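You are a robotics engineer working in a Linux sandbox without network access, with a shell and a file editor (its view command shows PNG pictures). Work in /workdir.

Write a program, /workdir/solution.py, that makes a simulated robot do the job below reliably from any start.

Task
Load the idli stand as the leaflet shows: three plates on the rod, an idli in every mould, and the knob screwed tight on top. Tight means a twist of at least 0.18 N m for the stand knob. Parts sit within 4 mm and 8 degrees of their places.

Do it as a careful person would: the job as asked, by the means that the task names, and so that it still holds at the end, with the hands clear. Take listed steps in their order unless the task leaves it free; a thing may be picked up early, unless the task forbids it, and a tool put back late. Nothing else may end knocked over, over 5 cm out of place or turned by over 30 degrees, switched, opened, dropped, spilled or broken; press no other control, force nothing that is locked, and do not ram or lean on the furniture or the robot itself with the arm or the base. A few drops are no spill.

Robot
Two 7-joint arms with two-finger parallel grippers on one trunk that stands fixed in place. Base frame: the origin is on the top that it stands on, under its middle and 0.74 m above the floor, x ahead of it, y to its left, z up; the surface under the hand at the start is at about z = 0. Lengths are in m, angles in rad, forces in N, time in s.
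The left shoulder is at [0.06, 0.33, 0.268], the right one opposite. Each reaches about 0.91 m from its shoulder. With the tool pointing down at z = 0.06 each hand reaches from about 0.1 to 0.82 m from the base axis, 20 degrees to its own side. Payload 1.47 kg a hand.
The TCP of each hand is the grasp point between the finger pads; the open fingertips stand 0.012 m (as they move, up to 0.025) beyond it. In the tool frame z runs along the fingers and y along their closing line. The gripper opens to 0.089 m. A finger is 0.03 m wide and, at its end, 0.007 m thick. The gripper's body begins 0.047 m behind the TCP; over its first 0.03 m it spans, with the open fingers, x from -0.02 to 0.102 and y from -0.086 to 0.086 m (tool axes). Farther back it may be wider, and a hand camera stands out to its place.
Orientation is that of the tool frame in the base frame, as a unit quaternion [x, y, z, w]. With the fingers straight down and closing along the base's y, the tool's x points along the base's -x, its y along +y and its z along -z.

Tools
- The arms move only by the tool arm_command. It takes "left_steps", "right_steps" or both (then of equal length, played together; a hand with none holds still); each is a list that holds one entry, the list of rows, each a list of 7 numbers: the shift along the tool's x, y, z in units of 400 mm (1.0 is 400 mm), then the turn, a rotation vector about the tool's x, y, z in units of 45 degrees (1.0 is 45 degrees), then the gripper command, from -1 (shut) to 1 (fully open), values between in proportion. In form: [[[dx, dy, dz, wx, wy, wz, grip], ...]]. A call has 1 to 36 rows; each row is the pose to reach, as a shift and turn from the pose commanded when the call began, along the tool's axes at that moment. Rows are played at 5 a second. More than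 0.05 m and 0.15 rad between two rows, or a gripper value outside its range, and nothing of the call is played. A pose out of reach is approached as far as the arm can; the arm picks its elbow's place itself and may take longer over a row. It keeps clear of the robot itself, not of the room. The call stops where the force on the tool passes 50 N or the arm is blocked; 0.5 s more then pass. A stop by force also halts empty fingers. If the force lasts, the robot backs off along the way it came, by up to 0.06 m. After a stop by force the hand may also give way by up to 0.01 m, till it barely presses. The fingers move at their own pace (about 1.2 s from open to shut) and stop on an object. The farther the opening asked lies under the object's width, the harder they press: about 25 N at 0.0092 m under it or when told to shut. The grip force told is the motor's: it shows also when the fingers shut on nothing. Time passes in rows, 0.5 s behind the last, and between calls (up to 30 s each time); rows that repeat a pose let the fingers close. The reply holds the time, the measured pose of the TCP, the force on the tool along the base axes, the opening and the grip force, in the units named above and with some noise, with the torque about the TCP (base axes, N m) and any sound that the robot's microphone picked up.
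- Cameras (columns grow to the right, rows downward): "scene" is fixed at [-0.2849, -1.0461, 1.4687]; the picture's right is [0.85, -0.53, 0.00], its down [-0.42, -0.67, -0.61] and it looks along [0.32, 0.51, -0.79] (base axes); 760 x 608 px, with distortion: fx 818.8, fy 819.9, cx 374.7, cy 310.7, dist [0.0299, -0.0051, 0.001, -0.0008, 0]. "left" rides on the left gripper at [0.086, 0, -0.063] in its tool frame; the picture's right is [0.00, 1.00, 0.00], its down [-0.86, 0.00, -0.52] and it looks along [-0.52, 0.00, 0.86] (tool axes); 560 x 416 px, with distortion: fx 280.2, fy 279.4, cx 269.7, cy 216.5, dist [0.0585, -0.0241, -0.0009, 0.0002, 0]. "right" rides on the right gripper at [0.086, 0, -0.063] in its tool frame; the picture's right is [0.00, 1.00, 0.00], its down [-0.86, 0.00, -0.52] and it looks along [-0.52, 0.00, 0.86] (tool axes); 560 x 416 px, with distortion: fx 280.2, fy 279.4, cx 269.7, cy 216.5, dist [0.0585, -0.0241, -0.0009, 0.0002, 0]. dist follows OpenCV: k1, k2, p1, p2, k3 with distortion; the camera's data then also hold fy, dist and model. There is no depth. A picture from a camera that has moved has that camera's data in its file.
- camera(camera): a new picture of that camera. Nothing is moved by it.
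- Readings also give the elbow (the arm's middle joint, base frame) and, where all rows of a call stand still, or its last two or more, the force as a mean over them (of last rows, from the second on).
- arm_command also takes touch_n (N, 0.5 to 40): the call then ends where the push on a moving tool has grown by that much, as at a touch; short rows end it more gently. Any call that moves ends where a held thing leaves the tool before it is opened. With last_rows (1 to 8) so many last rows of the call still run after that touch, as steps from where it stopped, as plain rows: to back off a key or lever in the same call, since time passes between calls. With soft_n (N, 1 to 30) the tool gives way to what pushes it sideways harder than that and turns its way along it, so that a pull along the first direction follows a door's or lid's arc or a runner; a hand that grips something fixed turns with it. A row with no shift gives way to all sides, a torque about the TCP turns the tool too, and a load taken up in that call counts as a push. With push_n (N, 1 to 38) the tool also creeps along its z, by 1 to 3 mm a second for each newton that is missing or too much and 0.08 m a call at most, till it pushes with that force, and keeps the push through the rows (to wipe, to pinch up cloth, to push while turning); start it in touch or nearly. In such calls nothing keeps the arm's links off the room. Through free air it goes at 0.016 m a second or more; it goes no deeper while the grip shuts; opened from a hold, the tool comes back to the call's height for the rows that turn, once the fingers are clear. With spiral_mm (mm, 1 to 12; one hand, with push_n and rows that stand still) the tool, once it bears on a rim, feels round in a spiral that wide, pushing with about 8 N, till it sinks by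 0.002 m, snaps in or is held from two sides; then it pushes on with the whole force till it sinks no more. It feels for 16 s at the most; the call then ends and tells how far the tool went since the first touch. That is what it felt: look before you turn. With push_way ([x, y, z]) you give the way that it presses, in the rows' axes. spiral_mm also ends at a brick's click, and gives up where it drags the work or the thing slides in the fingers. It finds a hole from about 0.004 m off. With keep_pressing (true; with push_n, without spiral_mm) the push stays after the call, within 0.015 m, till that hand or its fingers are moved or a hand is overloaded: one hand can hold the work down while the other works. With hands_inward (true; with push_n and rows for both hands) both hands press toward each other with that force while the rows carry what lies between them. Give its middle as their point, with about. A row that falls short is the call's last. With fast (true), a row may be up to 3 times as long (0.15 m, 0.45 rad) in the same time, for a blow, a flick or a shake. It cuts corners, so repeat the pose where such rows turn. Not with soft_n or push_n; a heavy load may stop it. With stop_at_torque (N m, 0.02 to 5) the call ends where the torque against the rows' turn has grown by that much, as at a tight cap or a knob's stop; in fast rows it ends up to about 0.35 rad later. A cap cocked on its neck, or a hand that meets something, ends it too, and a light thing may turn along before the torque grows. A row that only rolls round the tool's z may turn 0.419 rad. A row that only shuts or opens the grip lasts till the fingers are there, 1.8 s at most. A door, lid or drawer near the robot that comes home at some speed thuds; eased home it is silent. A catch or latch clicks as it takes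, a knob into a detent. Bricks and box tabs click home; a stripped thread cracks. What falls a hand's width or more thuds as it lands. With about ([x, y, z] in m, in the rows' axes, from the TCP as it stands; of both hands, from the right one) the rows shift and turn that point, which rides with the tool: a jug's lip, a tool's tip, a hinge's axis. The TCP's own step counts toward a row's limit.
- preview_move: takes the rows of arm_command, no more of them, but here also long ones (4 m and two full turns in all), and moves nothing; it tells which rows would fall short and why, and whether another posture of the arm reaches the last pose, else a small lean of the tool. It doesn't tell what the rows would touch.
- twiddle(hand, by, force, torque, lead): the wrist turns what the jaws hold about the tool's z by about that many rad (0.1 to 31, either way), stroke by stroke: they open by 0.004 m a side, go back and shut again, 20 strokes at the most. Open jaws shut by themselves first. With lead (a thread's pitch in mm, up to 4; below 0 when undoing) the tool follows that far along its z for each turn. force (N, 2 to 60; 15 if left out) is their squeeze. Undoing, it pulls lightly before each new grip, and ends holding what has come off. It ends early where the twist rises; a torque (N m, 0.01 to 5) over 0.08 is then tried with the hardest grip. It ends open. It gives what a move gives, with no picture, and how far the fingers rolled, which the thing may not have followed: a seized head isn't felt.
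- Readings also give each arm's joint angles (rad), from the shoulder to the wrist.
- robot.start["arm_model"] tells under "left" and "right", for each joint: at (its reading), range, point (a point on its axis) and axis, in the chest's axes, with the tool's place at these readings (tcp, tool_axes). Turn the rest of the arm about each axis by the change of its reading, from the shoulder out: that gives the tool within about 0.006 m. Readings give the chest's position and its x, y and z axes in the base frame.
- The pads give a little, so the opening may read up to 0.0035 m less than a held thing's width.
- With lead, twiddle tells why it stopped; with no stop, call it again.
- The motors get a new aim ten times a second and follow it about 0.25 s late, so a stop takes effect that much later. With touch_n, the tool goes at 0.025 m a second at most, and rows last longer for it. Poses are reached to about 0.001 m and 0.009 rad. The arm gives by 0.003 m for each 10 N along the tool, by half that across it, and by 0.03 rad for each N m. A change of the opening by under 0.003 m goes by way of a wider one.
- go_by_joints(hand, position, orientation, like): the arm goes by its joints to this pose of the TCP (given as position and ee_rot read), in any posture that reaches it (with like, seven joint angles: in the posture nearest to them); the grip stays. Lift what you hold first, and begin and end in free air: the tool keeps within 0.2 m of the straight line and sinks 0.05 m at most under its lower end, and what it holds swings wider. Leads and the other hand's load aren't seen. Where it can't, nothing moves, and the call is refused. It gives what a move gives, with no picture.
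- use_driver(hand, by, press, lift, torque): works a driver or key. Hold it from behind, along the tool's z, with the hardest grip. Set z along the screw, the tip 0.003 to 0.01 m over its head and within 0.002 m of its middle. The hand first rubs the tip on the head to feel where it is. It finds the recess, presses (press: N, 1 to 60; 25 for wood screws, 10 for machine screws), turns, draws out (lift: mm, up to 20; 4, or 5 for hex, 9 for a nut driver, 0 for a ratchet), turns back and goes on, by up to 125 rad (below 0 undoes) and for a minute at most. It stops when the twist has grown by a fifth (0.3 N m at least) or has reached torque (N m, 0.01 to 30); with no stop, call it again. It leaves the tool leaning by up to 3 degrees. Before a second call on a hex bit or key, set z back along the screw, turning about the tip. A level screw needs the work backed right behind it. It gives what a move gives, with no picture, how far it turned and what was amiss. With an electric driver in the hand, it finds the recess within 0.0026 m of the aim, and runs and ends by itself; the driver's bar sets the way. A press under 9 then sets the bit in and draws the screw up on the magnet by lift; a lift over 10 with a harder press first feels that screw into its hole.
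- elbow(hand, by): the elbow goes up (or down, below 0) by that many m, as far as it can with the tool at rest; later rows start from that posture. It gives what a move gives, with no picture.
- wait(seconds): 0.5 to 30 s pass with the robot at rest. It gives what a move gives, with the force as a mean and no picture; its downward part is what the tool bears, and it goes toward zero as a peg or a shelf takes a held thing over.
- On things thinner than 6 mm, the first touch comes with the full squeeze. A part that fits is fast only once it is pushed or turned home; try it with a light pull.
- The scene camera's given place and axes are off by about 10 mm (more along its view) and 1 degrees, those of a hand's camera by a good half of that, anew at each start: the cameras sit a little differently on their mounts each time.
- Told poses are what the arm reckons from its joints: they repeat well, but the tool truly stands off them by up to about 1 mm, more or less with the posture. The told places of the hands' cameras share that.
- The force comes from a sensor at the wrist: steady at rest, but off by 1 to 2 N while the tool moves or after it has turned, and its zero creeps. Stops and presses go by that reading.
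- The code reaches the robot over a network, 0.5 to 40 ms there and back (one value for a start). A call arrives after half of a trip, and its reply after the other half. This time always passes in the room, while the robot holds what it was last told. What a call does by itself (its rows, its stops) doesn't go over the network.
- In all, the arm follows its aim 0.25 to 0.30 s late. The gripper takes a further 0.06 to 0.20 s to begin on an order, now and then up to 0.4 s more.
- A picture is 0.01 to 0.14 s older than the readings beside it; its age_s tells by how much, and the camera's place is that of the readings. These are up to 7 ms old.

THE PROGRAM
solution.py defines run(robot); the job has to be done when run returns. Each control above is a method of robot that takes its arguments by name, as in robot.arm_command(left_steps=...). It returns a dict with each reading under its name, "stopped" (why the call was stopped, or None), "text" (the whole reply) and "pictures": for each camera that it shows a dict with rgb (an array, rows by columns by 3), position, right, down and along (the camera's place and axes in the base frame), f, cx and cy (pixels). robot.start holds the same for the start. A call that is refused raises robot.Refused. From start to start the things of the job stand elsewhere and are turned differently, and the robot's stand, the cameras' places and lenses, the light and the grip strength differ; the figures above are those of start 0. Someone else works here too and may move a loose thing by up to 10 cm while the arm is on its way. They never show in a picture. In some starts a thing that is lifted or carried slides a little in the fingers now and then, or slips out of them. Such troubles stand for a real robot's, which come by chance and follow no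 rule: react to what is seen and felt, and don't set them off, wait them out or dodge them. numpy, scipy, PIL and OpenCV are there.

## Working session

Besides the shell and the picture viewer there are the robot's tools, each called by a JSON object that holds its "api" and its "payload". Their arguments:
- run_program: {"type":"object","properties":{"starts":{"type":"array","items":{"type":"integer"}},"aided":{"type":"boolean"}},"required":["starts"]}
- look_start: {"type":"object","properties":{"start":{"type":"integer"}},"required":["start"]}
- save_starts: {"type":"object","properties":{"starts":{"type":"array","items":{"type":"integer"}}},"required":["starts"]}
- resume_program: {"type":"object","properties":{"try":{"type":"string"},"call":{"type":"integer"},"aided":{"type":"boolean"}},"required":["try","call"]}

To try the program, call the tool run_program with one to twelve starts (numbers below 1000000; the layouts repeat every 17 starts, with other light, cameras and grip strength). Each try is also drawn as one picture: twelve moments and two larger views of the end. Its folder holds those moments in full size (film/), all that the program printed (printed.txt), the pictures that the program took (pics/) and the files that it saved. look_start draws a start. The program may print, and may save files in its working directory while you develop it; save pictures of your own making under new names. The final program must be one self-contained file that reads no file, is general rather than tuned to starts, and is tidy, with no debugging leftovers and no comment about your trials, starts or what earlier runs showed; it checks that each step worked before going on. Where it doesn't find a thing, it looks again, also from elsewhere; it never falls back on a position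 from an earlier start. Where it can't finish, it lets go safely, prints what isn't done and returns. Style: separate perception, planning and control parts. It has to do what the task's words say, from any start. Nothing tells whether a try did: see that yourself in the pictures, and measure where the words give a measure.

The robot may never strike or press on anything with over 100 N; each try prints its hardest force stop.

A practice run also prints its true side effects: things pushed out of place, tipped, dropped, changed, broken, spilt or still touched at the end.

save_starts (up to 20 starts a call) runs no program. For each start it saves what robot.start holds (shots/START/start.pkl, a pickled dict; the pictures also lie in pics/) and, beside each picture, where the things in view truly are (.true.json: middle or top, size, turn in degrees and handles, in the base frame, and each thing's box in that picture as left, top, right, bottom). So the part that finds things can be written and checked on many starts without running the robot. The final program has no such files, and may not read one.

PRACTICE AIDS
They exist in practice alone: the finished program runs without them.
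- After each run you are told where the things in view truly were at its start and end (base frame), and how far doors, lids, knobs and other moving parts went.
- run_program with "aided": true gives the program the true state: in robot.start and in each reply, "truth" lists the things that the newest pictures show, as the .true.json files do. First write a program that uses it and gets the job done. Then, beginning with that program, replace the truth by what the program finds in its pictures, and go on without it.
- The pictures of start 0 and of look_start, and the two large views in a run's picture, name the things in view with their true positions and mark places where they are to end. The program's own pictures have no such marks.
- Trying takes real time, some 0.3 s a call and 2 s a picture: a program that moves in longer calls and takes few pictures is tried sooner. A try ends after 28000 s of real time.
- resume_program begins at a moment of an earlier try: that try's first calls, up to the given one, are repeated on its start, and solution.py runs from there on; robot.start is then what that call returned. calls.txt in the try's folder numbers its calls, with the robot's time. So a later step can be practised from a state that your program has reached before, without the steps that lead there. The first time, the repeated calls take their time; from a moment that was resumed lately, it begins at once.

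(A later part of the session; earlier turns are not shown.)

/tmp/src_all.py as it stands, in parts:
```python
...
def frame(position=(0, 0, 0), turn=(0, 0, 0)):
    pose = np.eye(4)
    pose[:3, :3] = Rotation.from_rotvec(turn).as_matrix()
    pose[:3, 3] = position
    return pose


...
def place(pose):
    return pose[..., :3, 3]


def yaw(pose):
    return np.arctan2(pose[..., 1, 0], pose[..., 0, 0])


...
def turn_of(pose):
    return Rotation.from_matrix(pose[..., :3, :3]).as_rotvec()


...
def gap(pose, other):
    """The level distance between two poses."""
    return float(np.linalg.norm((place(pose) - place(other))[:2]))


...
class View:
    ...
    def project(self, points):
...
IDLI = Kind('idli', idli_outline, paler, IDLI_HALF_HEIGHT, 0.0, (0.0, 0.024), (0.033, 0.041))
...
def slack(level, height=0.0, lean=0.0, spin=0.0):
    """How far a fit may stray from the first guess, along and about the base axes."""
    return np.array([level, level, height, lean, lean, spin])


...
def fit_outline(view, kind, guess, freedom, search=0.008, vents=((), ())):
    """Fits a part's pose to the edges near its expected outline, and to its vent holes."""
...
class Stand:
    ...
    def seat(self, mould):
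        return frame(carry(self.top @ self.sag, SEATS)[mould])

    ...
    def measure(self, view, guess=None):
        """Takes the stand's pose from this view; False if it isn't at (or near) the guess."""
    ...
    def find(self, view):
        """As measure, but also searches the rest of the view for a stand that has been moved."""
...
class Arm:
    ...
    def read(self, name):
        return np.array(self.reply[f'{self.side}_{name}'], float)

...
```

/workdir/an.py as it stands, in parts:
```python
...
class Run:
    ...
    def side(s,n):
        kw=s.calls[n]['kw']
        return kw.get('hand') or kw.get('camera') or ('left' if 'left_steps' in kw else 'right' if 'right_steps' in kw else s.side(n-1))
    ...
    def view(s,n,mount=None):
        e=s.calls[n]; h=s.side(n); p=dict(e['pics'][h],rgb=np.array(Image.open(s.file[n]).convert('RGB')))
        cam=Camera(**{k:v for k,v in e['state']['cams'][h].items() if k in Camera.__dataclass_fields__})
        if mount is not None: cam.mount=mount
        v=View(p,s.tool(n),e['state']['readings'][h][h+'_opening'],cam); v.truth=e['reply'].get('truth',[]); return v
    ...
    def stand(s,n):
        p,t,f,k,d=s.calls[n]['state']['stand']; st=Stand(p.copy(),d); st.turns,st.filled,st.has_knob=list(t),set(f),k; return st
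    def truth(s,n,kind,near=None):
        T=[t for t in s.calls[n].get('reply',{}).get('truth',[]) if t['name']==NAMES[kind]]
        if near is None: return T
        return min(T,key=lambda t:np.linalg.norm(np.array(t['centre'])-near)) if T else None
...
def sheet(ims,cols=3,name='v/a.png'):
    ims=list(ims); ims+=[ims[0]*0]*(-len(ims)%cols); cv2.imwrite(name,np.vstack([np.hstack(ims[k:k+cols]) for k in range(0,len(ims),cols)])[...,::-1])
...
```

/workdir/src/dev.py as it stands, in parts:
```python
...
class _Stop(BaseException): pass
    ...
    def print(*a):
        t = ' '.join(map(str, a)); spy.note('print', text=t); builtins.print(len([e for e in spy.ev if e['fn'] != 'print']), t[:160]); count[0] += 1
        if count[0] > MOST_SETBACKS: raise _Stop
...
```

```bash
cd /workdir && sed -n '521,$p' src/10_perception.py; cat src/dev.py; cat an.py; cat notes.py; cat ed.py; cat build.py
```

```text
    def find(self, view):
        """As measure, but also searches the rest of the view for a stand that has been moved."""
        if self.measure(view):
            return True
        kind, top = PLATE if self.turns else FOOT, self.top
        for guess in likely_places(view, kind, place(top)[2]):
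            fit = fit_outline(view, kind, guess, slack(0.03, 0.03), 0.03)
            if (fit.good(0.6, 0.7) and abs(place(fit.pose)[2] - place(top)[2]) < 0.009
                    and self.measure(view, shifted(top, (place(fit.pose) - place(top)) * [1, 1, 0]))):
                self._turn_to_idlis(view)
                return True
        return False

    def take_new_plate(self, view):
        """Notes a further plate, if one is due and shows on the rod."""
        level = len(self.turns)
        if level == len(LEAFLET_TURNS) or level and len(self.filled) < len(SEATS):
            return False
        shelf = self.shelf(level, LEAFLET_TURNS[level])
        fit = fit_plate(view, shelf, slack(0.02, 0.01), 0.015)
        if not (fit.good() and len(fit.vents[0]) and abs(fit.pose[2, 3] - shelf[2, 3]) < 0.004):
            return False
        self.turns.append(LEAFLET_TURNS[level] + wrap(yaw(fit.pose) - yaw(shelf), THIRD))
        self.filled = set()
        return self.measure(view, fit.pose)

    def forget_top(self):
        self.turns.pop()
        self.filled = set(range(len(SEATS))) if self.turns else set()

    def check_moulds(self, view, tolerance, thorough):
        """Notes which moulds hold an idli; gives the idlis that lie elsewhere on the plate."""
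        if not self.turns:
            return []
        empty = {vent // 6 for vent in match_vents(view, self.top @ self.sag)[1][0]}
        guesses = [self.seat(mould) for mould in range(len(SEATS)) if mould not in empty]
        if thorough or self.filled & empty:
            lying = np.r_[circle(0.04, 0, 9), circle(0.065, 0, 15)] + UP * (PLATE_FACE_Z + 0.01)
            guesses += [frame(point) for point in carry(self.top, lying)]
        self.filled -= empty
        strays = []
        for guess in guesses:
            fit = fit_outline(view, IDLI, guess, slack(0.02, 0.001), 0.018)
            offset, mould = min((gap(fit.pose, self.seat(k)), k) for k in range(len(SEATS)))
            expected = mould in self.filled and offset < 0.02
            if not fit.good(0.5, 0.5 if expected else 0.75) or mould in empty and offset < 0.015:
                continue
            if offset < tolerance:
                self.filled.add(mould)
            elif all(gap(fit.pose, stray.pose) > IDLI_RADIUS for stray in strays):
                strays.append(Thing(IDLI, fit.pose, view))
        self.filled -= {mould for mould in self.filled
                        if any(gap(self.seat(mould), stray.pose) < 0.02 for stray in strays)}
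        return strays

    def knob_height(self, view):
        """How far over the top plate's sleeve a knob shows on the rod; None if none does."""
        guess = frame(place(self.pose) + UP * (STACK_TOP + 0.003))
        fit = fit_outline(view, KNOB, guess, slack(0.004, 0.004))
        return place(fit.pose)[2] - STACK_TOP if fit.good() else None

    def _turn_to_idlis(self, view):
        """A full plate hides its vent holes; its turn is that of the idlis."""
        if len(self.filled) < len(SEATS):
            return
        guesses = [frame(point) for point in carry(self.top, circle(MOULD_ORBIT, SEATS[0, 2], 24))]
        fits = [fit_outline(view, IDLI, guess, slack(0.01)) for guess in guesses]
        spots = [place(relative(self.top, fit.pose)) for fit in fits if fit.good(0.6, 0.7)]
        if spots:
            spin = np.angle(sum(np.exp(3j * np.arctan2(y, x)) for x, y, _ in spots)) / 3
            self.pose = turned(self.pose, UP * spin)


class World:
    """All that is known of the table, kept up to date from every picture."""

    def __init__(self):
        self.things = []
        self.stand = None
        self.tray = self.leaflet = None
        self.far_edge = np.inf

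    def loose(self, kind):
        return [thing for thing in self.things if thing.kind is kind]

    def map_fixtures(self, views):
        self.tray = find_tray(views)
        self.far_edge, self.leaflet = find_backdrop(views)

    def floor_under(self, pose):
        """The height of what a thing rests on: the table, the tray or, partly, its rim."""
        if self.tray is None:
            return 0.0
        out = np.abs(place(relative(self.tray, pose))[:2]).max()
        return np.interp(out, [TRAY_FLOOR_HALF, TRAY_HALF + 0.021, TRAY_HALF + 0.027],
                         [TRAY_FLOOR_Z, 0.002, 0.0])

    def take_in(self, view):
        """Updates the stand and the loose things; tells whether the stand was seen."""
        stand_seen = self.stand.find(view) if self.stand else self._discover_stand(view)
        if self.stand:
            view = copy.copy(view)
            view.seen = view.seen.copy()
            view.hide(self.stand.hull())
        self.things = [thing for thing in self.things if not self._is_gone(thing, view)]
        for kind in (PLATE, IDLI, KNOB):
            for guess in likely_places(view, kind, kind.rest_z):
                guess = shifted(guess, UP * self.floor_under(guess))
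                fit = fit_outline(view, kind, guess, slack(0.02, 0.0 if view.calibrated else 0.004))
                if fit.match > 0.7 and fit.in_view * fit.match > 0.55:
                    self._note(kind, frame([*place(fit.pose)[:2], place(guess)[2]]), view)
        return stand_seen

    def _discover_stand(self, view):
        for guess in likely_places(view, FOOT, 0.0):
            fit = fit_foot(view, guess)
            if fit.good(0.6, 0.7):
                self.stand = Stand(fit.pose, view.doubt(fit.pose))
                return True
        return False

    @staticmethod
    def _is_gone(thing, view):
        core = np.concatenate([circle(part * thing.kind.body[1], thing.kind.widest_z, 12)
                               for part in (0.3, 0.7)])
        bare, in_view = view.share(view.bare, carry(thing.pose, core))
        return view.doubt(thing.pose) < thing.kind.body[1] / 2 and in_view > 0.5 and bare > 0.5

    def _note(self, kind, pose, view):
        if kind is not PLATE and any(gap(pose, plate.pose) < PLATE_RADIUS
                                     for plate in self.loose(PLATE)):
            return
        if kind is PLATE:
            pose = fit_plate(view, pose, slack(0.02), 0).pose
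        found = Thing(kind, pose, view)
        for known in self.loose(kind):
            apart, doubt = gap(pose, known.pose), known.doubt + found.doubt
            if apart < max(1.6 * kind.body[1], min(doubt, 0.05)):
                if apart < doubt + 0.003 and found.doubt > 1.5 * known.doubt:
                    return
                self.things.remove(known)
        self.things.append(found)




# ---- development harness -------------------------------------------------------------------
import pickle as _pk, sys as _sys, time as _tm, traceback as _tb
class _Spy:
    def __init__(s, robot):
        s._r, s.start, s.Refused, s.ev, s.job, s.cpu = robot, robot.start, robot.Refused, [], None, _tm.process_time()
    def state(s):
        j = s.job
        if j is None: return {}
        st, w = j.stand, j.world
        return dict(stand=None if st is None else (st.pose.copy(), list(st.turns), set(st.filled), st.has_knob, st.doubt),
                    things=[(t.kind.name, t.pose.copy(), t.doubt) for t in w.things], tray=w.tray, leaflet=w.leaflet, far=w.far_edge,
                    loads={a.side: (a.load.kind.name, a.load.hold.copy()) for a in j.arms if a.load},
                    cams={a.side: copy.copy(a.camera).__dict__ for a in j.arms}, readings={a.side: {k: v for k, v in a.reply.items() if k.startswith(a.side)} for a in j.arms})
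    def note(s, fn, **kw):
        f, stack = _sys._getframe(2), []
        while f: stack.append(f.f_code.co_name); f = f.f_back
        stack = stack[:stack.index('run')][::-1] if 'run' in stack else []
        e = dict(fn=fn, stack=stack, state=s.state(), cpu=_tm.process_time() - s.cpu, **kw); s.ev.append(e); return e
    def __getattr__(s, name):
        def call(**kw):
            e = s.note(name, kw=kw)
            try: r = getattr(s._r, name)(**kw)
            except s._r.Refused as x: e['refused'] = str(x); raise
            e['reply'] = {k: v for k, v in r.items() if k != 'pictures'}
            e['pics'] = {c: {k: v for k, v in p.items() if k != 'rgb'} for c, p in (r.get('pictures') or {}).items()}
            if len(s.ev) % 100 == 0: s.save()
            s.cpu = _tm.process_time()
            return r
        return call
    def save(s): _pk.dump(s.ev, open('events.pkl', 'wb'))
class _Stop(BaseException): pass
MOST_SETBACKS = 8
def run(robot):
    global print
    import builtins
    spy = _Spy(robot); count = [0]
    def print(*a):
        t = ' '.join(map(str, a)); spy.note('print', text=t); builtins.print(len([e for e in spy.ev if e['fn'] != 'print']), t[:160]); count[0] += 1
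        if count[0] > MOST_SETBACKS: raise _Stop
    try:
        if 'RESUME' in globals():
            import base64; model, st = _pk.loads(base64.b64decode(RESUME)); spy.start = dict(robot.start, arm_model=model); spy.start['chest position'] = [0, 0, .2682]
            for h in st['readings']: spy.start.update({k: v for k, v in st['readings'][h].items() if k not in spy.start})
        spy.job = j = Job(spy)
        if 'RESUME' in globals():
            w = j.world; w.tray, w.leaflet, w.far_edge = st['tray'], st['leaflet'], st['far']
            p, t, f, k, d = st['stand']; w.stand = Stand(p, d); w.stand.turns, w.stand.filled, w.stand.has_knob = t, f, k
            class FV:
                tool = None
                def doubt(s, p): return .002
            w.things = [Thing(globals()[k.upper()], p, FV()) for k, p, d in st['things']]
            for a in j.arms:
                a.camera = Camera(**st['cams'][a.side]); a.parked = gap(a.pose, post(a, *PARKING)) < .02
                if not a.parked: j.active = a
            j.get_bearings = lambda: j.look(j.active); j.calibrate_on_table = lambda: None
        if count[0] == 0: spy.job.clear_hands = (lambda f: lambda: None if count[0] > MOST_SETBACKS or _sys.exc_info()[0] else f())(spy.job.clear_hands)
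        spy.job.run()
    except _Stop: pass
    except Exception: builtins.print(_tb.format_exc()[-900:])
    finally: spy.save()
"""python3 an.py RUN [first last]: list calls.  from an import *: R=Run('014_start105'); R.view(n), R.calls[n], R.truth(n,name)"""
from t_common import *
from PIL import Image
NAMES={'plate':'idli plate','idli':'frozen idli','knob':'stand knob','foot':'idli stand foot'}
class Run:
    def __init__(s,name):
        s.dir=sorted(glob.glob(f'/workdir/runs/*{name}'))[-1]; s.ev=pickle.load(open(s.dir+'/events.pkl','rb'))
        s.calls={}; s.prints={}; n=0
        for e in s.ev:
            if e['fn']=='print': s.prints.setdefault(n,[]).append(e['text'])
            else: n+=1; s.calls[n]=e; e['n']=n
        s.N=n; files=sorted((f for f in glob.glob(s.dir+'/pics/*.png') if not os.path.basename(f).startswith('000')),key=lambda f:int(os.path.basename(f).split('_')[0]))
        s.cams=[k for k,e in s.calls.items() if e['fn']=='camera']; s.file=dict(zip(s.cams,files))
    def side(s,n):
        kw=s.calls[n]['kw']
        return kw.get('hand') or kw.get('camera') or ('left' if 'left_steps' in kw else 'right' if 'right_steps' in kw else s.side(n-1))
    def tool(s,n,after=True):
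        e=s.calls[n]; h=s.side(n); r=e['reply'] if after and h+'_position' in e.get('reply',{}) else e['state']['readings'][h]
        return frame(r[h+'_position'],Rotation.from_quat(r[h+'_ee_rot']).as_rotvec())
    def view(s,n,mount=None):
        e=s.calls[n]; h=s.side(n); p=dict(e['pics'][h],rgb=np.array(Image.open(s.file[n]).convert('RGB')))
        cam=Camera(**{k:v for k,v in e['state']['cams'][h].items() if k in Camera.__dataclass_fields__})
        if mount is not None: cam.mount=mount
        v=View(p,s.tool(n),e['state']['readings'][h][h+'_opening'],cam); v.truth=e['reply'].get('truth',[]); return v
    def after(s,n): return s.ev[min([i for i,e in enumerate(s.ev) if e.get('n')==n][0]+1,len(s.ev)-1)]['state']
    def stand(s,n):
        p,t,f,k,d=s.calls[n]['state']['stand']; st=Stand(p.copy(),d); st.turns,st.filled,st.has_knob=list(t),set(f),k; return st
    def truth(s,n,kind,near=None):
        T=[t for t in s.calls[n].get('reply',{}).get('truth',[]) if t['name']==NAMES[kind]]
        if near is None: return T
        return min(T,key=lambda t:np.linalg.norm(np.array(t['centre'])-near)) if T else None
    def line(s,n,joints=False):
        e=s.calls[n]; h=s.side(n); r=e.get('reply',{}); st=[x for x in e['stack'] if x not in ('attempt','_call','_play','follow','call','picture','glide','<genexpr>','__enter__','__exit__')]
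        o=f"{n} {h[0].upper()} {'/'.join(st[-2:])}"
        if e['fn']=='camera': return o+' PIC'
        if 'refused' in e: return o+' REFUSED '+e['refused']
        T=s.tool(n); f=lambda a,k=1,d=0:','.join(f'{x*k:.{d}f}' for x in a)
        o+=f" t{r['time_s']:.0f} p{f(place(T),1e3,1)} h{np.degrees(np.arctan2(T[0,1],-T[1,1])):.0f}/{np.degrees(np.arcsin(-T[2,0])):.0f} o{r[h+'_opening']*1e3:.1f} F{f(r[h+'_contact_force'])} Mz{r[h+'_moment'][2]:.2f}"
        if joints: o+=' q'+f(r[h+'_joint angles'],1,2)
        if r.get('stopped'): o+=' STOP '+('touch' if 'force on the tool changed' in r['stopped'] else r['stopped'][-110:])
        return o
    def show(s,a,b,joints=False):
        for n in range(a,min(b,s.N)+1):
            print(s.line(n,joints))
            for t in s.prints.get(n,[]): print('   >>',t[:150])
def sheet(ims,cols=3,name='v/a.png'):
    ims=list(ims); ims+=[ims[0]*0]*(-len(ims)%cols); cv2.imwrite(name,np.vstack([np.hstack(ims[k:k+cols]) for k in range(0,len(ims),cols)])[...,::-1])
if __name__=='__main__':
    R=Run(sys.argv[1]); R.show(int(sys.argv[2]),int(sys.argv[3]),len(sys.argv)>4)
from an import *
import re
def notes(R):
    for n,e in R.calls.items():
        for l in e.get('reply',{}).get('text','').split('\n'):
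            if l and not l.startswith(('left_','right_','chest','time_s')) and 'joints allow' not in l and 'asked' not in l and 'picture' not in l: yield n,l
if __name__=='__main__':
  for a in sys.argv[1:]:
    R=Run(a); print(a)
    for n,l in notes(R):
        if 'elbow' not in l[:16]: print('  ',n,'/'.join(x for x in R.calls[n]['stack'] if x not in('attempt','follow','glide','_play','_call'))[-34:],re.sub(r'hand out of reach, approached as far as the arm can|; the commanded.*','',l)[:150])
H,P,L,C,J,D=[f'/workdir/src/{n}.py' for n in ('00_head','10_perception','20_planning','30_control','40_job','dev')]
def sub(p,a,b):
    s=open(p).read(); assert s.count(a)>=1,(p,a); open(p,'w').write(s.replace(a,b))
def cut(p,a,b,new):
    s=open(p).read(); i=s.index(a); j=s.index(b,i); open(p,'w').write(s[:i]+new+s[j:])
"""build.py [dev] [resume=RUN:CALL] [extra.py]"""
import glob,sys,pickle,base64
s=''.join(open(f).read() for f in sorted(glob.glob('/workdir/src/[0-9]*.py')))
if 'dev' in sys.argv: s+=open('/workdir/src/dev.py').read()
for a in sys.argv[1:]:
    if a.endswith('.py'): s+=open(a).read()
    if a.startswith('resume='):
        r,n=a[7:].split(':'); ev=[e for e in pickle.load(open(f'/workdir/runs/{r}/events.pkl','rb')) if e['fn']!='print']
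        s+='RESUME=%r\n'%base64.b64encode(pickle.dumps((pickle.load(open('/workdir/shots/0/start.pkl','rb'))['arm_model'],ev[int(n)]['state'])))
compile(s,'solution.py','exec'); open('/workdir/solution.py','w').write(s); print(len(s.split('\n')),'lines')
```

```bash
cd /workdir && cat > notes.py <<'E'
from an import *
import re
def notes(R):
    for n,e in R.calls.items():
        if e['fn'] in ('camera','elbow'): continue
        for l in e.get('reply',{}).get('text','').split('\n'):
            if l and not l.startswith(('left_','right_','chest','time_s')) and 'joints allow' not in l and 'asked' not in l and 'picture' not in l: yield n,l
if __name__=='__main__':
  for a in sys.argv[1:]:
    R=Run(a); print(a); k=0
    for n,l in notes(R):
        k+=1
        if k<9: print('  ',n,'/'.join(x for x in R.calls[n]['stack'] if x not in('attempt','follow','glide','_play','_call'))[-34:],re.sub(r'hand out of reach, approached as far as the arm can|; the commanded.*','',l)[:150])
    print('  total',k)
E
python3 notes.py 016_start102 016_start103 016_start106 016_start109 | head -45
```

```text
016_start102
   239 add_plate/thread_plate/travel the left upper arm leant on something, up to 5 N
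  total 1
016_start103
  total 0
016_start106
   170 add_plate/thread_plate/travel left : row 22 (row 22: the arm would meet the other arm; short by 0.034 m and 0.0 rad)
  total 1
016_start109
   220 recover/empty_hand/rise_to stopped in row 2 (right hand): the held thing left the tool
  total 1
```

```bash
cd /workdir && cat t_plan.py t_common.py pv.py; ls runs/016_start109 runs/016_start109/film
```

```text
from t_common import *
class FakeRobot:
    def __init__(s,start): s.start=start
def setpose(arm,T):
    q,_,c=arm.kinematics.solve(T[None]); arm.reply=dict(arm.reply); h=arm.side
    arm.reply[h+'_position']=place(T); arm.reply[h+'_ee_rot']=Rotation.from_matrix(T[:3,:3]).as_quat(); arm.reply[h+'_joint angles']=q[0]; return c[0]
class FV:
    def doubt(s,p): return 0.001
def layout(L):
    T={}
    for f in [f for n in range(L,57,17) for f in glob.glob(f'shots/{n}/pics/*.true.json')]:
        import json
        for t in json.load(open(f))['things']: T[t['name'],tuple(t['centre'])]=t
    return list(T.values())
def make(L):
    job=Job(FakeRobot(pickle.load(open(f'shots/{L}/start.pkl','rb')))); w=job.world; w.far_edge=.78
    for t in layout(L):
        c=np.array(t['centre']); y=np.radians(t['yaw']); n=t['name']
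        if n=='idli plate': w.things.append(Thing(PLATE,frame(c*[1,1,0],UP*(y+np.pi/6)),FV()))
        if n=='frozen idli': w.things.append(Thing(IDLI,frame(c),FV()))
        if n=='stand knob': w.things.append(Thing(KNOB,frame(c*[1,1,0]),FV()))
        if n=='idli stand foot': w.stand=Stand(frame(c*[1,1,0],UP*(y+np.pi/2)),.001)
        if n=='steel tray': w.tray=frame(c*[1,1,0],UP*y)
        if n=='idli stand leaflet': w.leaflet=frame(c*[1,1,0],UP*(y+np.pi/2))@frame([-.0965,0,0])
    for a in job.arms: setpose(a,post(a,*PARKING)); a.parked=True; a.camera.calibrated=True
    return job
def go(job,arm,T,op):
    for a in job.arms:
        if a is not arm: setpose(a,post(a,*PARKING)); a.parked=True
    arm.parked=False; arm.reply[arm.side+'_opening']=op
    W=np.array(in_steps([arm.pose,*job.planner.way(arm,T,op)],.04)); q,_,c=arm.kinematics.solve(W); setpose(arm,T)
    return ('!%d'%np.isinf(c).sum() if np.isinf(c).any() else '')+('J%.1f'%np.abs(np.diff(q,axis=0)).max() if len(q)>1 and np.abs(np.diff(q,axis=0)).max()>.6 else '')
def desc(arm,T):
    r,a,s=arm.kinematics.polar(T); return f'r{r*100:.0f}s{np.degrees(s):.0f}c{arm.kinematics.solve(T[None])[2][0]:.1f}'
if __name__=='__main__':
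  for L in map(int,sys.argv[1:]) if sys.argv[1:] else range(17):
    t0=time.time(); job=make(L); w=job.world; pl=job.planner; st=w.stand; out=[]
    def cycle(kind,seats):
        if not w.loose(kind): out.append('none'); return 0
        g=pl.choose_grasp(w.loose(kind),seats); arm=g.arm; gr=GRIPS[kind]; s=go(job,arm,shifted(g.tool,UP*HOVER),gr.approach)
        room=pl.obstacles(arm,g.thing).clearance(g.tool[None],hand_balls(gr.approach),[0,.01,.03]).min()
        arm.load=Load(kind,relative(g.tool,g.thing.pose),g.thing.pose); w.things.remove(g.thing); setpose(arm,shifted(g.tool,UP*.04))
        k,turn=pl.choose_setdown(arm,seats); T=arm.load.tool_for(turned(seats[k],UP*turn)); hv=T.copy(); hv[2,3]=.21
        s+=go(job,arm,hv,gr.width); arm.load=None; p=np.arcsin(g.tool[2,0]); c=max(arm.kinematics.solve(np.array([g.tool,T]))[2])
        out.append(kind.name[0]+arm.side[0].upper()+(f'(p{p:.1f} {desc(arm,g.tool)} m{room*1000:.0f}>{desc(arm,T)}{s})' if s or c>1 or room<.005 or (kind is not PLATE and abs(p)>.01) else ''))
        a,T=pl.lookout(job.arms,place(st.top)+UP*.03,.2); out[-1]+=go(job,a,T,.089); return k
    try:
        for lv in range(3):
            cycle(PLATE,[st.shelf(lv,LEAFLET_TURNS[lv])]); st.turns.append(LEAFLET_TURNS[lv]); st.filled=set()
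            if lv==0: out.append('cal%s'%[len(pl.calibration_poses(a,place(st.top))) for a in job.arms])
            for i in range(3): st.filled.add(job.free_moulds()[cycle(IDLI,job.free_seats())])
        cycle(KNOB,[frame(place(st.pose)+UP*ROD_TOP)]); a=[a for a in job.arms if not a.parked][0]; setpose(a,tool_frame(place(st.pose)+UP*.176,a.kinematics.polar(st.pose)[1],0)); out.append(str(np.round(pl.free_roll(a),1)))
    except Setback as e: out.append('SETBACK '+str(e))
    print(L,f'{time.time()-t0:.0f}s',' '.join(out))
import pickle,glob,numpy as np,cv2,time,sys,os
from vu import grid
np.set_printoptions(precision=2,suppress=True,linewidth=200)
def load_src(*names):
    return '\n'.join(open(f).read() for f in sorted(glob.glob('/workdir/src/[0-9]*.py')) if not names or os.path.basename(f)[:2] in names)
exec(compile(load_src(),'/tmp/src_all.py','exec')); open('/tmp/src_all.py','w').write(load_src())
RC=Rotation.from_matrix(np.array([[0,1,0],[-0.856,0,-0.517],[-0.517,0,0.856]]).T).as_matrix()
def old_view(path,cam=None,opening=None):
    d=pickle.load(open(path,'rb')); h,p=list(d['pictures'].items())[0]
    if 'reading' in d:
        r=d['reading']; tool=frame(r[h+'_position'],Rotation.from_quat(r[h+'_ee_rot']).as_rotvec()); opening=r[h+'_opening']
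    else:
        R=np.array([p['right'],p['down'],p['along']]).T@RC.T; tool=frame(p['position']-R@CAMERA_PLACE,Rotation.from_matrix(R).as_rotvec())
    v=View(p,tool,opening,cam or Camera()); v.truth=d.get('truth',[]); return v
def draw(v,items=(),scale=1,mask=True):
    im=v.rgb.copy()
    if mask: im[...,2]+=50*(1-v.seen)
    im=cv2.resize(np.clip(im,0,255).astype(np.uint8),None,fx=scale,fy=scale,interpolation=cv2.INTER_CUBIC)
    for kind,f,*txt in items:
        pose=f.pose if isinstance(f,Fit) else f
        pts,_=kind.outline(place(relative(pose,v.pose))); uv=(v.project(carry(pose,pts))+.5)*scale-.5
        for u in uv: cv2.circle(im,tuple(int(round(x)) for x in u),0 if scale==1 else 1,(255,0,0),-1)
        if isinstance(f,Fit):
            for u in f.vents[1]: cv2.circle(im,tuple(int(round((x+.5)*scale-.5)) for x in u),3*scale,(0,0,255),1)
            cv2.putText(im,f'{kind.name[0]} {f.in_view:.2f} {f.match:.2f}'+''.join(txt),tuple(int(x) for x in uv.mean(0)-[35,0]),0,0.4,(255,0,255))
    return im
from an import *
ims=[]
for a in sys.argv[1:]:
    r,ns=a.split(':'); R=Run(r)
    for n in map(int,ns.split(',')):
        n=min(c for c in R.cams if c>=n); v=R.view(n); s=R.after(n); ld=s['loads'].get(R.side(n))
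        it=[(globals()[k.upper()],p) for k,p,d in s['things']]+([(globals()[ld[0].upper()],v.tool@ld[1])] if ld else [])
        if s['stand']: st=R.stand(min(n+1,R.N)); it+=[(PLATE if st.turns else FOOT,st.top)]+[(IDLI,st.seat(m)) for m in st.filled]
        im=draw(v,it,mask=False); cv2.putText(im,f'{r[-3:]}#{n}',(5,15),0,.5,(255,255,0)); ims.append(im)
sheet(ims,min(3,len(ims)))
runs/016_start109:
calls.txt
events.pkl
film
film.png
pics
printed.txt
solution.py

runs/016_start109/film:
00_0s.png
01_27s.png
02_67s.png
03_94s.png
04_125s.png
05_158s.png
06_215s.png
07_269s.png
08_334s.png
09_419s.png
10_550s.png
11_673s.png
```

```bash
cd /workdir && cat runs/016_start109/printed.txt; python3 an.py 016_start109 210 224; python3 pv.py 016_start109:258,281,331 016_start106:101,96,99
```

```text
219 plate 3: the plate has slipped out of the right hand
220 plate 3: stopped in row 2 (right hand): the held thing left the tool; the commanded pose is now the measured one
240 plate 3: the left arm fell short of its pose
264 plate 3: the fingers did not shut on the idli
309 plate 3: the hand met something on the way down to the mould
338 plate 3: the fingers did not shut on the idli
338 Not done: plate 3, idli 1 of plate 3, idli 2 of plate 3, idli 3 of plate 3, putting the knob on, tightening the knob.
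210 R seat_idli/rise_to t396 p224.4,-291.2,195.2 h15/11 o65.5 F0,-0,-0 Mz-0.01
211 R inspect/travel t400 p268.0,-308.0,192.8 h105/-26 o88.4 F2,0,1 Mz0.04
212 R travel/raise_elbow t401 p268.0,-307.7,193.5 h105/-26 o88.4 F1,0,1 Mz0.01
213 R seat_idli/inspect PIC
214 R fetch/travel t405 p204.2,-43.7,118.1 h-180/-31 o40.0 F3,0,3 Mz-0.08
215 R look/look_at_load PIC
216 R take/travel t406 p204.1,-43.7,118.1 h180/-31 o40.0 F3,0,3 Mz-0.06
217 R take/lower t410 p204.1,-43.3,42.6 h180/-31 o40.0 F0,0,0 Mz0.02
218 R take/set_fingers t412 p204.1,-43.3,42.5 h180/-31 o18.0 F-0,0,0 Mz0.01
219 R take/rise_to t413 p204.1,-43.2,82.8 h180/-31 o0.0 F0,-0,-0 Mz-0.02
   >> plate 3: the plate has slipped out of the right hand
220 R empty_hand/rise_to t414 p204.3,-42.8,84.4 h180/-31 o0.0 F0,0,-0 Mz0.02 STOP stopped in row 2 (right hand): the held thing left the tool; the commanded pose is now the measured one
   >> plate 3: stopped in row 2 (right hand): the held thing left the tool; the commanded pose is now the measured one
221 R empty_hand/rise_to t415 p203.8,-43.1,100.0 h180/-31 o0.0 F0,0,-0 Mz0.01
222 R survey/travel t419 p463.1,-271.1,362.3 h24/-26 o88.7 F-3,-0,-3 Mz0.01
223 R survey/travel t421 p480.6,-329.9,399.7 h-0/-26 o88.7 F-3,-1,-3 Mz0.11
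224 R travel/raise_elbow t422 p480.7,-330.0,399.5 h-0/-26 o88.7 F-3,-0,-3 Mz0.07
```

View /workdir/v/a.png

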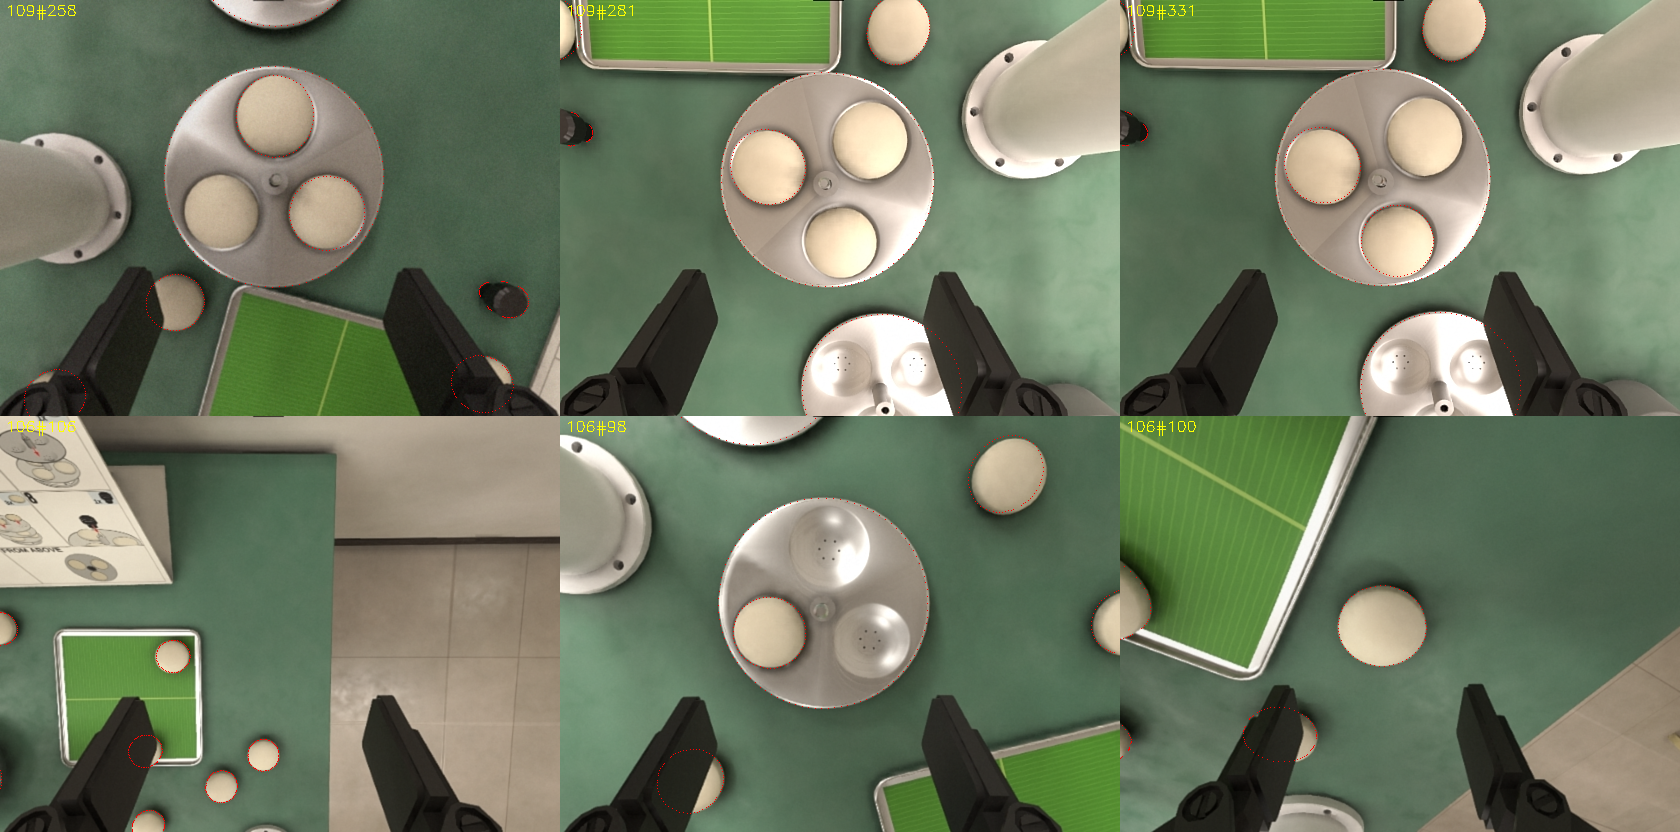

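```bash
cd /workdir && cat > /tmp/a.py <<'E'
from an import *
R=Run('016_start109')
for n in (213,258,281,331):
    v=R.view(n); st=R.stand(n); y0=yaw(st.top); ok=st.find(v)
    P=max([t for t in R.truth(n,'plate') if np.linalg.norm(np.array(t['centre'][:2])-place(st.pose)[:2])<.02],key=lambda t:t['centre'][2])
    print(n,ok,st.filled,'yaw before/after/true',np.degrees([y0,yaw(st.top)])%120,(P['yaw']+30)%120,'pos err',(place(st.pose)[:2]-P['centre'][:2])*1e3,'sag',np.degrees(turn_of(st.sag)),place(st.sag)*1e3)
    for m in range(3):
        f=fit_outline(v,IDLI,st.seat(m),slack(.02,.001),.018); t=R.truth(n,'idli',place(f.pose))
        print('   ',m,f'{f.in_view:.2f} {f.match:.2f}',(place(f.pose)-place(st.seat(m)))*1e3,'true-seat',(t['centre']-place(st.seat(m)))*1e3, {k:v for k,v in t.items() if k in('tilt','tilt_deg')})
print(t)
E
python3 -c "import sys; sys.path.insert(0,'.'); exec(open('/tmp/a.py').read())"; python3 an.py 016_start106 98 105; python3 an.py 016_start109 259 266
```

```text
213 True {0, 1, 2} yaw before/after/true [104.6 104.6] 105.0 pos err [-0.35  0.41] sag [-0.01 -0.05 -0.  ] [ 0.02 -0.    0.17]
    0 1.00 0.77 [-0.61  0.75 -0.3 ] true-seat [-0.87  0.05 -0.21] {'tilt': 2}
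    1 1.00 0.70 [ 0.17  0.57 -1.92] true-seat [ 0.17  0.21 -0.14] {'tilt': 1}
    2 1.00 0.58 [ 0.78 -0.26 -1.5 ] true-seat [ 1.74  0.53 -0.15] {'tilt': 3}
258 True {0, 1, 2} yaw before/after/true [104.6 104.6] 105.0 pos err [-0.53 -0.07] sag [ 0.01 -0.08  0.  ] [0.03 0.   0.43]
    0 1.00 0.75 [-0.61  0.73 -0.22] true-seat [-0.69  0.52 -0.49] {'tilt': 2}
    1 1.00 0.72 [ 0.13  0.64 -1.95] true-seat [ 0.35  0.68 -0.41] {'tilt': 1}
    2 1.00 0.66 [ 1.11  0.28 -1.78] true-seat [ 1.92  1.   -0.39] {'tilt': 3}
281 True {0, 1} yaw before/after/true [104.6 104.6] 105.0 pos err [-0.51  0.5 ] sag [-0.06 -0.04 -0.  ] [ 0.01 -0.02  0.84]
    0 1.00 0.86 [-0.3   0.27 -0.09] true-seat [-0.71 -0.04 -0.87] {'tilt': 2}
    1 1.00 0.73 [ 0.13  0.31 -1.74] true-seat [ 0.33  0.12 -0.78] {'tilt': 1}
    2 1.00 0.55 [2.1  0.18 0.26] true-seat [ 1.9   0.44 -0.86] {'tilt': 3}
331 True {0, 1} yaw before/after/true [104.42 104.42] 105.0 pos err [-0.16 -0.04] sag [-0.   -0.05 -0.  ] [ 0.02 -0.    0.7 ]
    0 1.00 0.89 [-0.11  1.17 -0.25] true-seat [-0.02  1.63 -0.74] {'tilt': 2}
    1 1.00 0.81 [-0.4   1.38 -1.32] true-seat [-0.16  0.62 -0.68] {'tilt': 2}
    2 1.00 0.56 [ 2.56 -0.34  0.2 ] true-seat [ 2.65 -0.13 -0.68] {'tilt': 3}
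{'name': 'frozen idli', 'centre': [0.223, -0.291, 0.074], 'size': [0.056, 0.056, 0.025], 'yaw': -75.0, 'tilt': 3, 'foot_top_z': [0.06, 0.088]}
98 R seat_idli/inspect PIC
99 R fetch/travel t204 p337.1,-270.3,99.7 h30/-0 o69.6 F0,1,-1 Mz0.00
100 R look/look_at_load PIC
101 R take/travel t206 p338.4,-269.7,101.8 h30/-0 o69.6 F0,-0,-0 Mz0.00
102 R take/lower t210 p338.7,-269.8,26.5 h30/0 o69.6 F-0,-0,0 Mz0.01
103 R take/set_fingers t211 p338.6,-269.8,26.5 h30/0 o47.6 F-0,0,0 Mz0.01
   >> idli 2 of plate 1: the fingers did not shut on the idli
104 R empty_hand/rise_to t213 p337.9,-269.8,99.5 h30/-0 o47.6 F-0,0,0 Mz-0.01
105 R survey/travel t216 p481.1,-329.9,400.3 h-0/-26 o88.8 F0,0,0 Mz-0.03
259 R take/travel t494 p227.5,-289.5,195.0 h15/12 o69.6 F-3,-1,-3 Mz0.11
260 R travel/raise_elbow t496 p227.4,-289.5,194.7 h15/12 o69.6 F-4,-0,-3 Mz0.11
261 R take/lower t500 p227.0,-290.0,107.3 h15/11 o69.6 F0,0,-0 Mz0.01
262 R take/lower t502 p227.8,-289.7,103.8 h15/11 o69.6 F-0,-0,1 Mz0.02 STOP touch
263 R take/rise_to t503 p227.1,-289.8,107.2 h15/11 o69.6 F-0,0,0 Mz0.01
264 R take/set_fingers t504 p227.1,-289.8,107.2 h15/11 o47.6 F-0,0,-0 Mz0.01
   >> plate 3: the fingers did not shut on the idli
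265 R empty_hand/rise_to t506 p226.8,-289.9,214.6 h15/11 o47.6 F0,0,-0 Mz0.00
266 R survey/travel t509 p480.5,-328.3,400.3 h0/-26 o88.7 F0,0,0 Mz-0.06
```

```bash
cd /workdir && cat t9.py; python3 t9.py 016_start102 016_start103 016_start106 016_start109 2>&1 | head -50
```

```text
from an import *
E=[]
for name in sys.argv[1:]:
  R=Run(name); o=[]
  for n in R.cams:
    s=R.calls[n]['stack']
    if s[-2]=='inspect' and s[-3]=='seat_idli' and 'rise_to' in R.calls[n-2]['stack']:
        k=max(m for m in range(n-6,n) if 'release' in R.calls[m]['stack']); T=R.tool(k); t=R.truth(n,'idli',place(T)-UP*.015); h=R.side(k)
        hold=R.calls[k-1]['state']['loads'][h][1]; rel=place(T@hold); X=T[:3,:2]; s=''
        for m in [m for m in R.cams if m<k and 'seat_idli' in R.calls[m]['stack'] and m>k-9]+[n]:
            v=R.view(m); st=R.stand(m)
            if m!=n: regard_load(v,IDLI,hold)
            f=fit_plate(v,st.top,slack(.02,.001,.02),.012); seats=carry(f.pose,SEATS); c=seats[np.linalg.norm(seats-t['centre'],axis=1).argmin()]
            s+=f" | {f.match:.2f} t{np.degrees(tilt(f.pose)):.1f} {(rel-c)[:2]@X[:2]*1e3}"
        g=fit_outline(v,IDLI,frame(c),slack(.02,.002),.018); e=(place(g.pose)-c)[:2]@X[:2]*1e3; E.append(e)
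        print(f"{n}{h[0]}{s} => {e} ({g.match:.2f}) z{(g.pose[2,3]-c[2])*1e3:.1f} tilt{t['tilt']}")
print(np.mean(E,0),np.std(E,0))
106r | 1.00 t0.1 [-0.26 -0.25] | 1.00 t0.1 [-0.06  0.11] | 1.00 t1.5 [-0.51  0.04] => [-0.33  0.06] (0.97) z-1.8 tilt2
146l | 1.00 t1.5 [ 0.69 -0.11] | 0.95 t1.0 [1.31 0.62] | 1.00 t0.1 [ 0.74 -0.05] => [ 0.58 -0.8 ] (0.83) z1.5 tilt1
185l | 1.00 t0.3 [0.36 0.25] | 0.79 t0.3 [-0.29  0.33] | 1.00 t1.2 [0.31 0.46] => [-0.13  0.03] (1.00) z-0.8 tilt2
231r | 0.89 t1.7 [0.22 0.31] | 0.80 t1.5 [0.26 0.11] | 1.00 t0.0 [0.49 0.13] => [ 1.28 -0.64] (0.97) z-3.3 tilt1
323l | 0.93 t0.9 [0.33 0.28] | 0.68 t0.7 [ 0.31 -0.15] | 0.94 t0.0 [0.31 0.92] => [-3.2   2.53] (0.75) z-2.9 tilt2
340l | 1.00 t0.2 [-0.   -0.21] | 1.00 t0.1 [-0.27 -0.56] | 0.95 t0.1 [ 0.06 -0.22] => [-1.42 -0.24] (0.88) z-4.4 tilt1
393l | 1.00 t0.4 [-0.29  0.53] | 0.98 t0.2 [-0.29  0.5 ] | 0.95 t0.1 [-0.69  0.34] => [-4.68 -0.28] (0.88) z-3.1 tilt4
409l | 1.00 t0.7 [ 0.41 -0.21] | 1.00 t0.3 [-0.28 -0.68] | 0.94 t0.1 [0.28 0.05] => [-2.41 -0.83] (0.91) z-4.1 tilt2
119r | 0.96 t1.6 [-0.02 -0.08] | 0.75 t2.2 [-0.74 -0.86] | 1.00 t1.1 [-0.51 -0.09] => [ 0.57 -0.66] (1.00) z-1.4 tilt1
178r | 0.89 t0.1 [ 0.18 -0.19] | 0.86 t0.3 [-0.33 -0.93] | 0.98 t0.6 [ 0.51 -0.17] => [ 0.94 -0.77] (1.00) z-1.5 tilt1
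260r | 0.83 t0.2 [-0.16 -0.57] | 0.91 t0.1 [ 0.1 -1.1] | 0.96 t1.0 [0.21 0.07] => [0.73 0.89] (1.00) z-1.8 tilt0
277r | 0.94 t1.1 [-0.22 -0.45] | 0.95 t0.9 [-0.55 -0.73] | 0.99 t0.7 [-0.64 -0.78] => [0.38 0.09] (0.95) z-3.5 tilt1
98r | 1.00 t0.1 [ 0.61 -0.12] | 0.79 t0.1 [-0.03 -0.51] | 1.00 t1.2 [-0.12 -0.02] => [-0.32 -0.17] (0.88) z-2.6 tilt2
161r | 1.00 t0.6 [0.21 0.22] | 0.72 t0.7 [ 0.26 -0.66] | 1.00 t0.0 [ 0.96 -0.51] => [1.86 0.02] (0.81) z-2.0 tilt2
281r | 0.94 t0.3 [0.07 0.62] | 0.67 t0.5 [-0.81  0.16] | 1.00 t0.1 [-0.51  0.61] => [-0.12 -0.51] (1.00) z-2.7 tilt1
326r | 0.92 t0.1 [-0.74  0.5 ] | 0.90 t0.2 [-0.86  0.65] | 1.00 t1.8 [-1.59  1.38] => [-1.8   0.61] (0.95) z-3.6 tilt1
344r | 0.90 t2.6 [ 0.86 -0.02] | 0.81 t2.3 [ 1.1  -0.39] | 1.00 t1.1 [ 0.72 -1.37] => [0.81 0.3 ] (0.86) z1.2 tilt4
361r | 0.90 t1.9 [ 0.25 -0.09] | 0.94 t1.2 [ 0.3  -0.08] | 1.00 t0.1 [ 0.31 -0.53] => [ 0.79 -0.52] (0.83) z-2.4 tilt0
120r | 1.00 t1.4 [-0.46 -0.48] | 0.94 t1.4 [-0.77 -0.29] | 1.00 t1.3 [-1.26 -0.43] => [-0.31 -1.15] (0.89) z-1.3 tilt4
177r | 0.97 t0.2 [ 0.2  -0.24] | 0.82 t0.2 [ 0.36 -0.11] | 1.00 t1.4 [0.18 0.44] => [0.93 0.37] (0.88) z-1.0 tilt4
195r | 1.00 t1.7 [0.02 0.  ] | 1.00 t1.7 [-0.1  -0.63] | 0.97 t1.4 [-0.5 -0.3] => [-0.97 -0.13] (0.81) z-3.8 tilt1
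298l | 1.00 t0.9 [ 0.4  -0.42] | 1.00 t0.5 [ 0.89 -0.58] | 0.99 t0.0 [ 0.9 -0.6] => [-1.91 -0.04] (0.84) z-2.9 tilt2
[-0.4  -0.08] [1.57 0.75]
```

```bash
cd /workdir && cat > t12.py <<'E'
from an import *
def inspections(names):
    for name in names:
        R=Run(name)
        for n in R.cams:
            if R.calls[n]['stack'][-2]=='inspect' and n<R.N:
                st=R.stand(n+1)
                if st.turns:
                    v=R.view(n)
                    if st.measure(v): yield name,n,R,v,st
if __name__=='__main__':
    ims=[]; k=0
    seen={}
    for name,n,R,v,st in inspections(['016_start102','016_start103','016_start106','016_start109']):
        idl=[t for t in R.truth(n,'idli') if abs(t['centre'][2]-place(st.seat(0))[2])<.01 and gap(frame(t['centre']),st.pose)<.09]
        key=(name,R.side(n))
        if len(idl)>=2 and seen.get(key,0)<1:
            seen[key]=seen.get(key,0)+1
            c=np.int32(v.project(place(st.top))); crop=v.rgb[max(c[1]-100,0):c[1]+100,c[0]-100:c[0]+100]
            s=np.log(cv2.GaussianBlur(crop,(0,0),.8)+8); y=s[...,1]-s[...,2]
            yy=np.clip((y-np.median(y))*900+100,0,255)
            ims+=[cv2.resize(np.uint8(crop),(420,420),interpolation=cv2.INTER_CUBIC),cv2.resize(np.uint8(np.dstack([yy]*3)),(420,420),interpolation=cv2.INTER_CUBIC)]
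    sheet(ims[:16],4)
E
python3 t12.py
```

```text
(no output)
```

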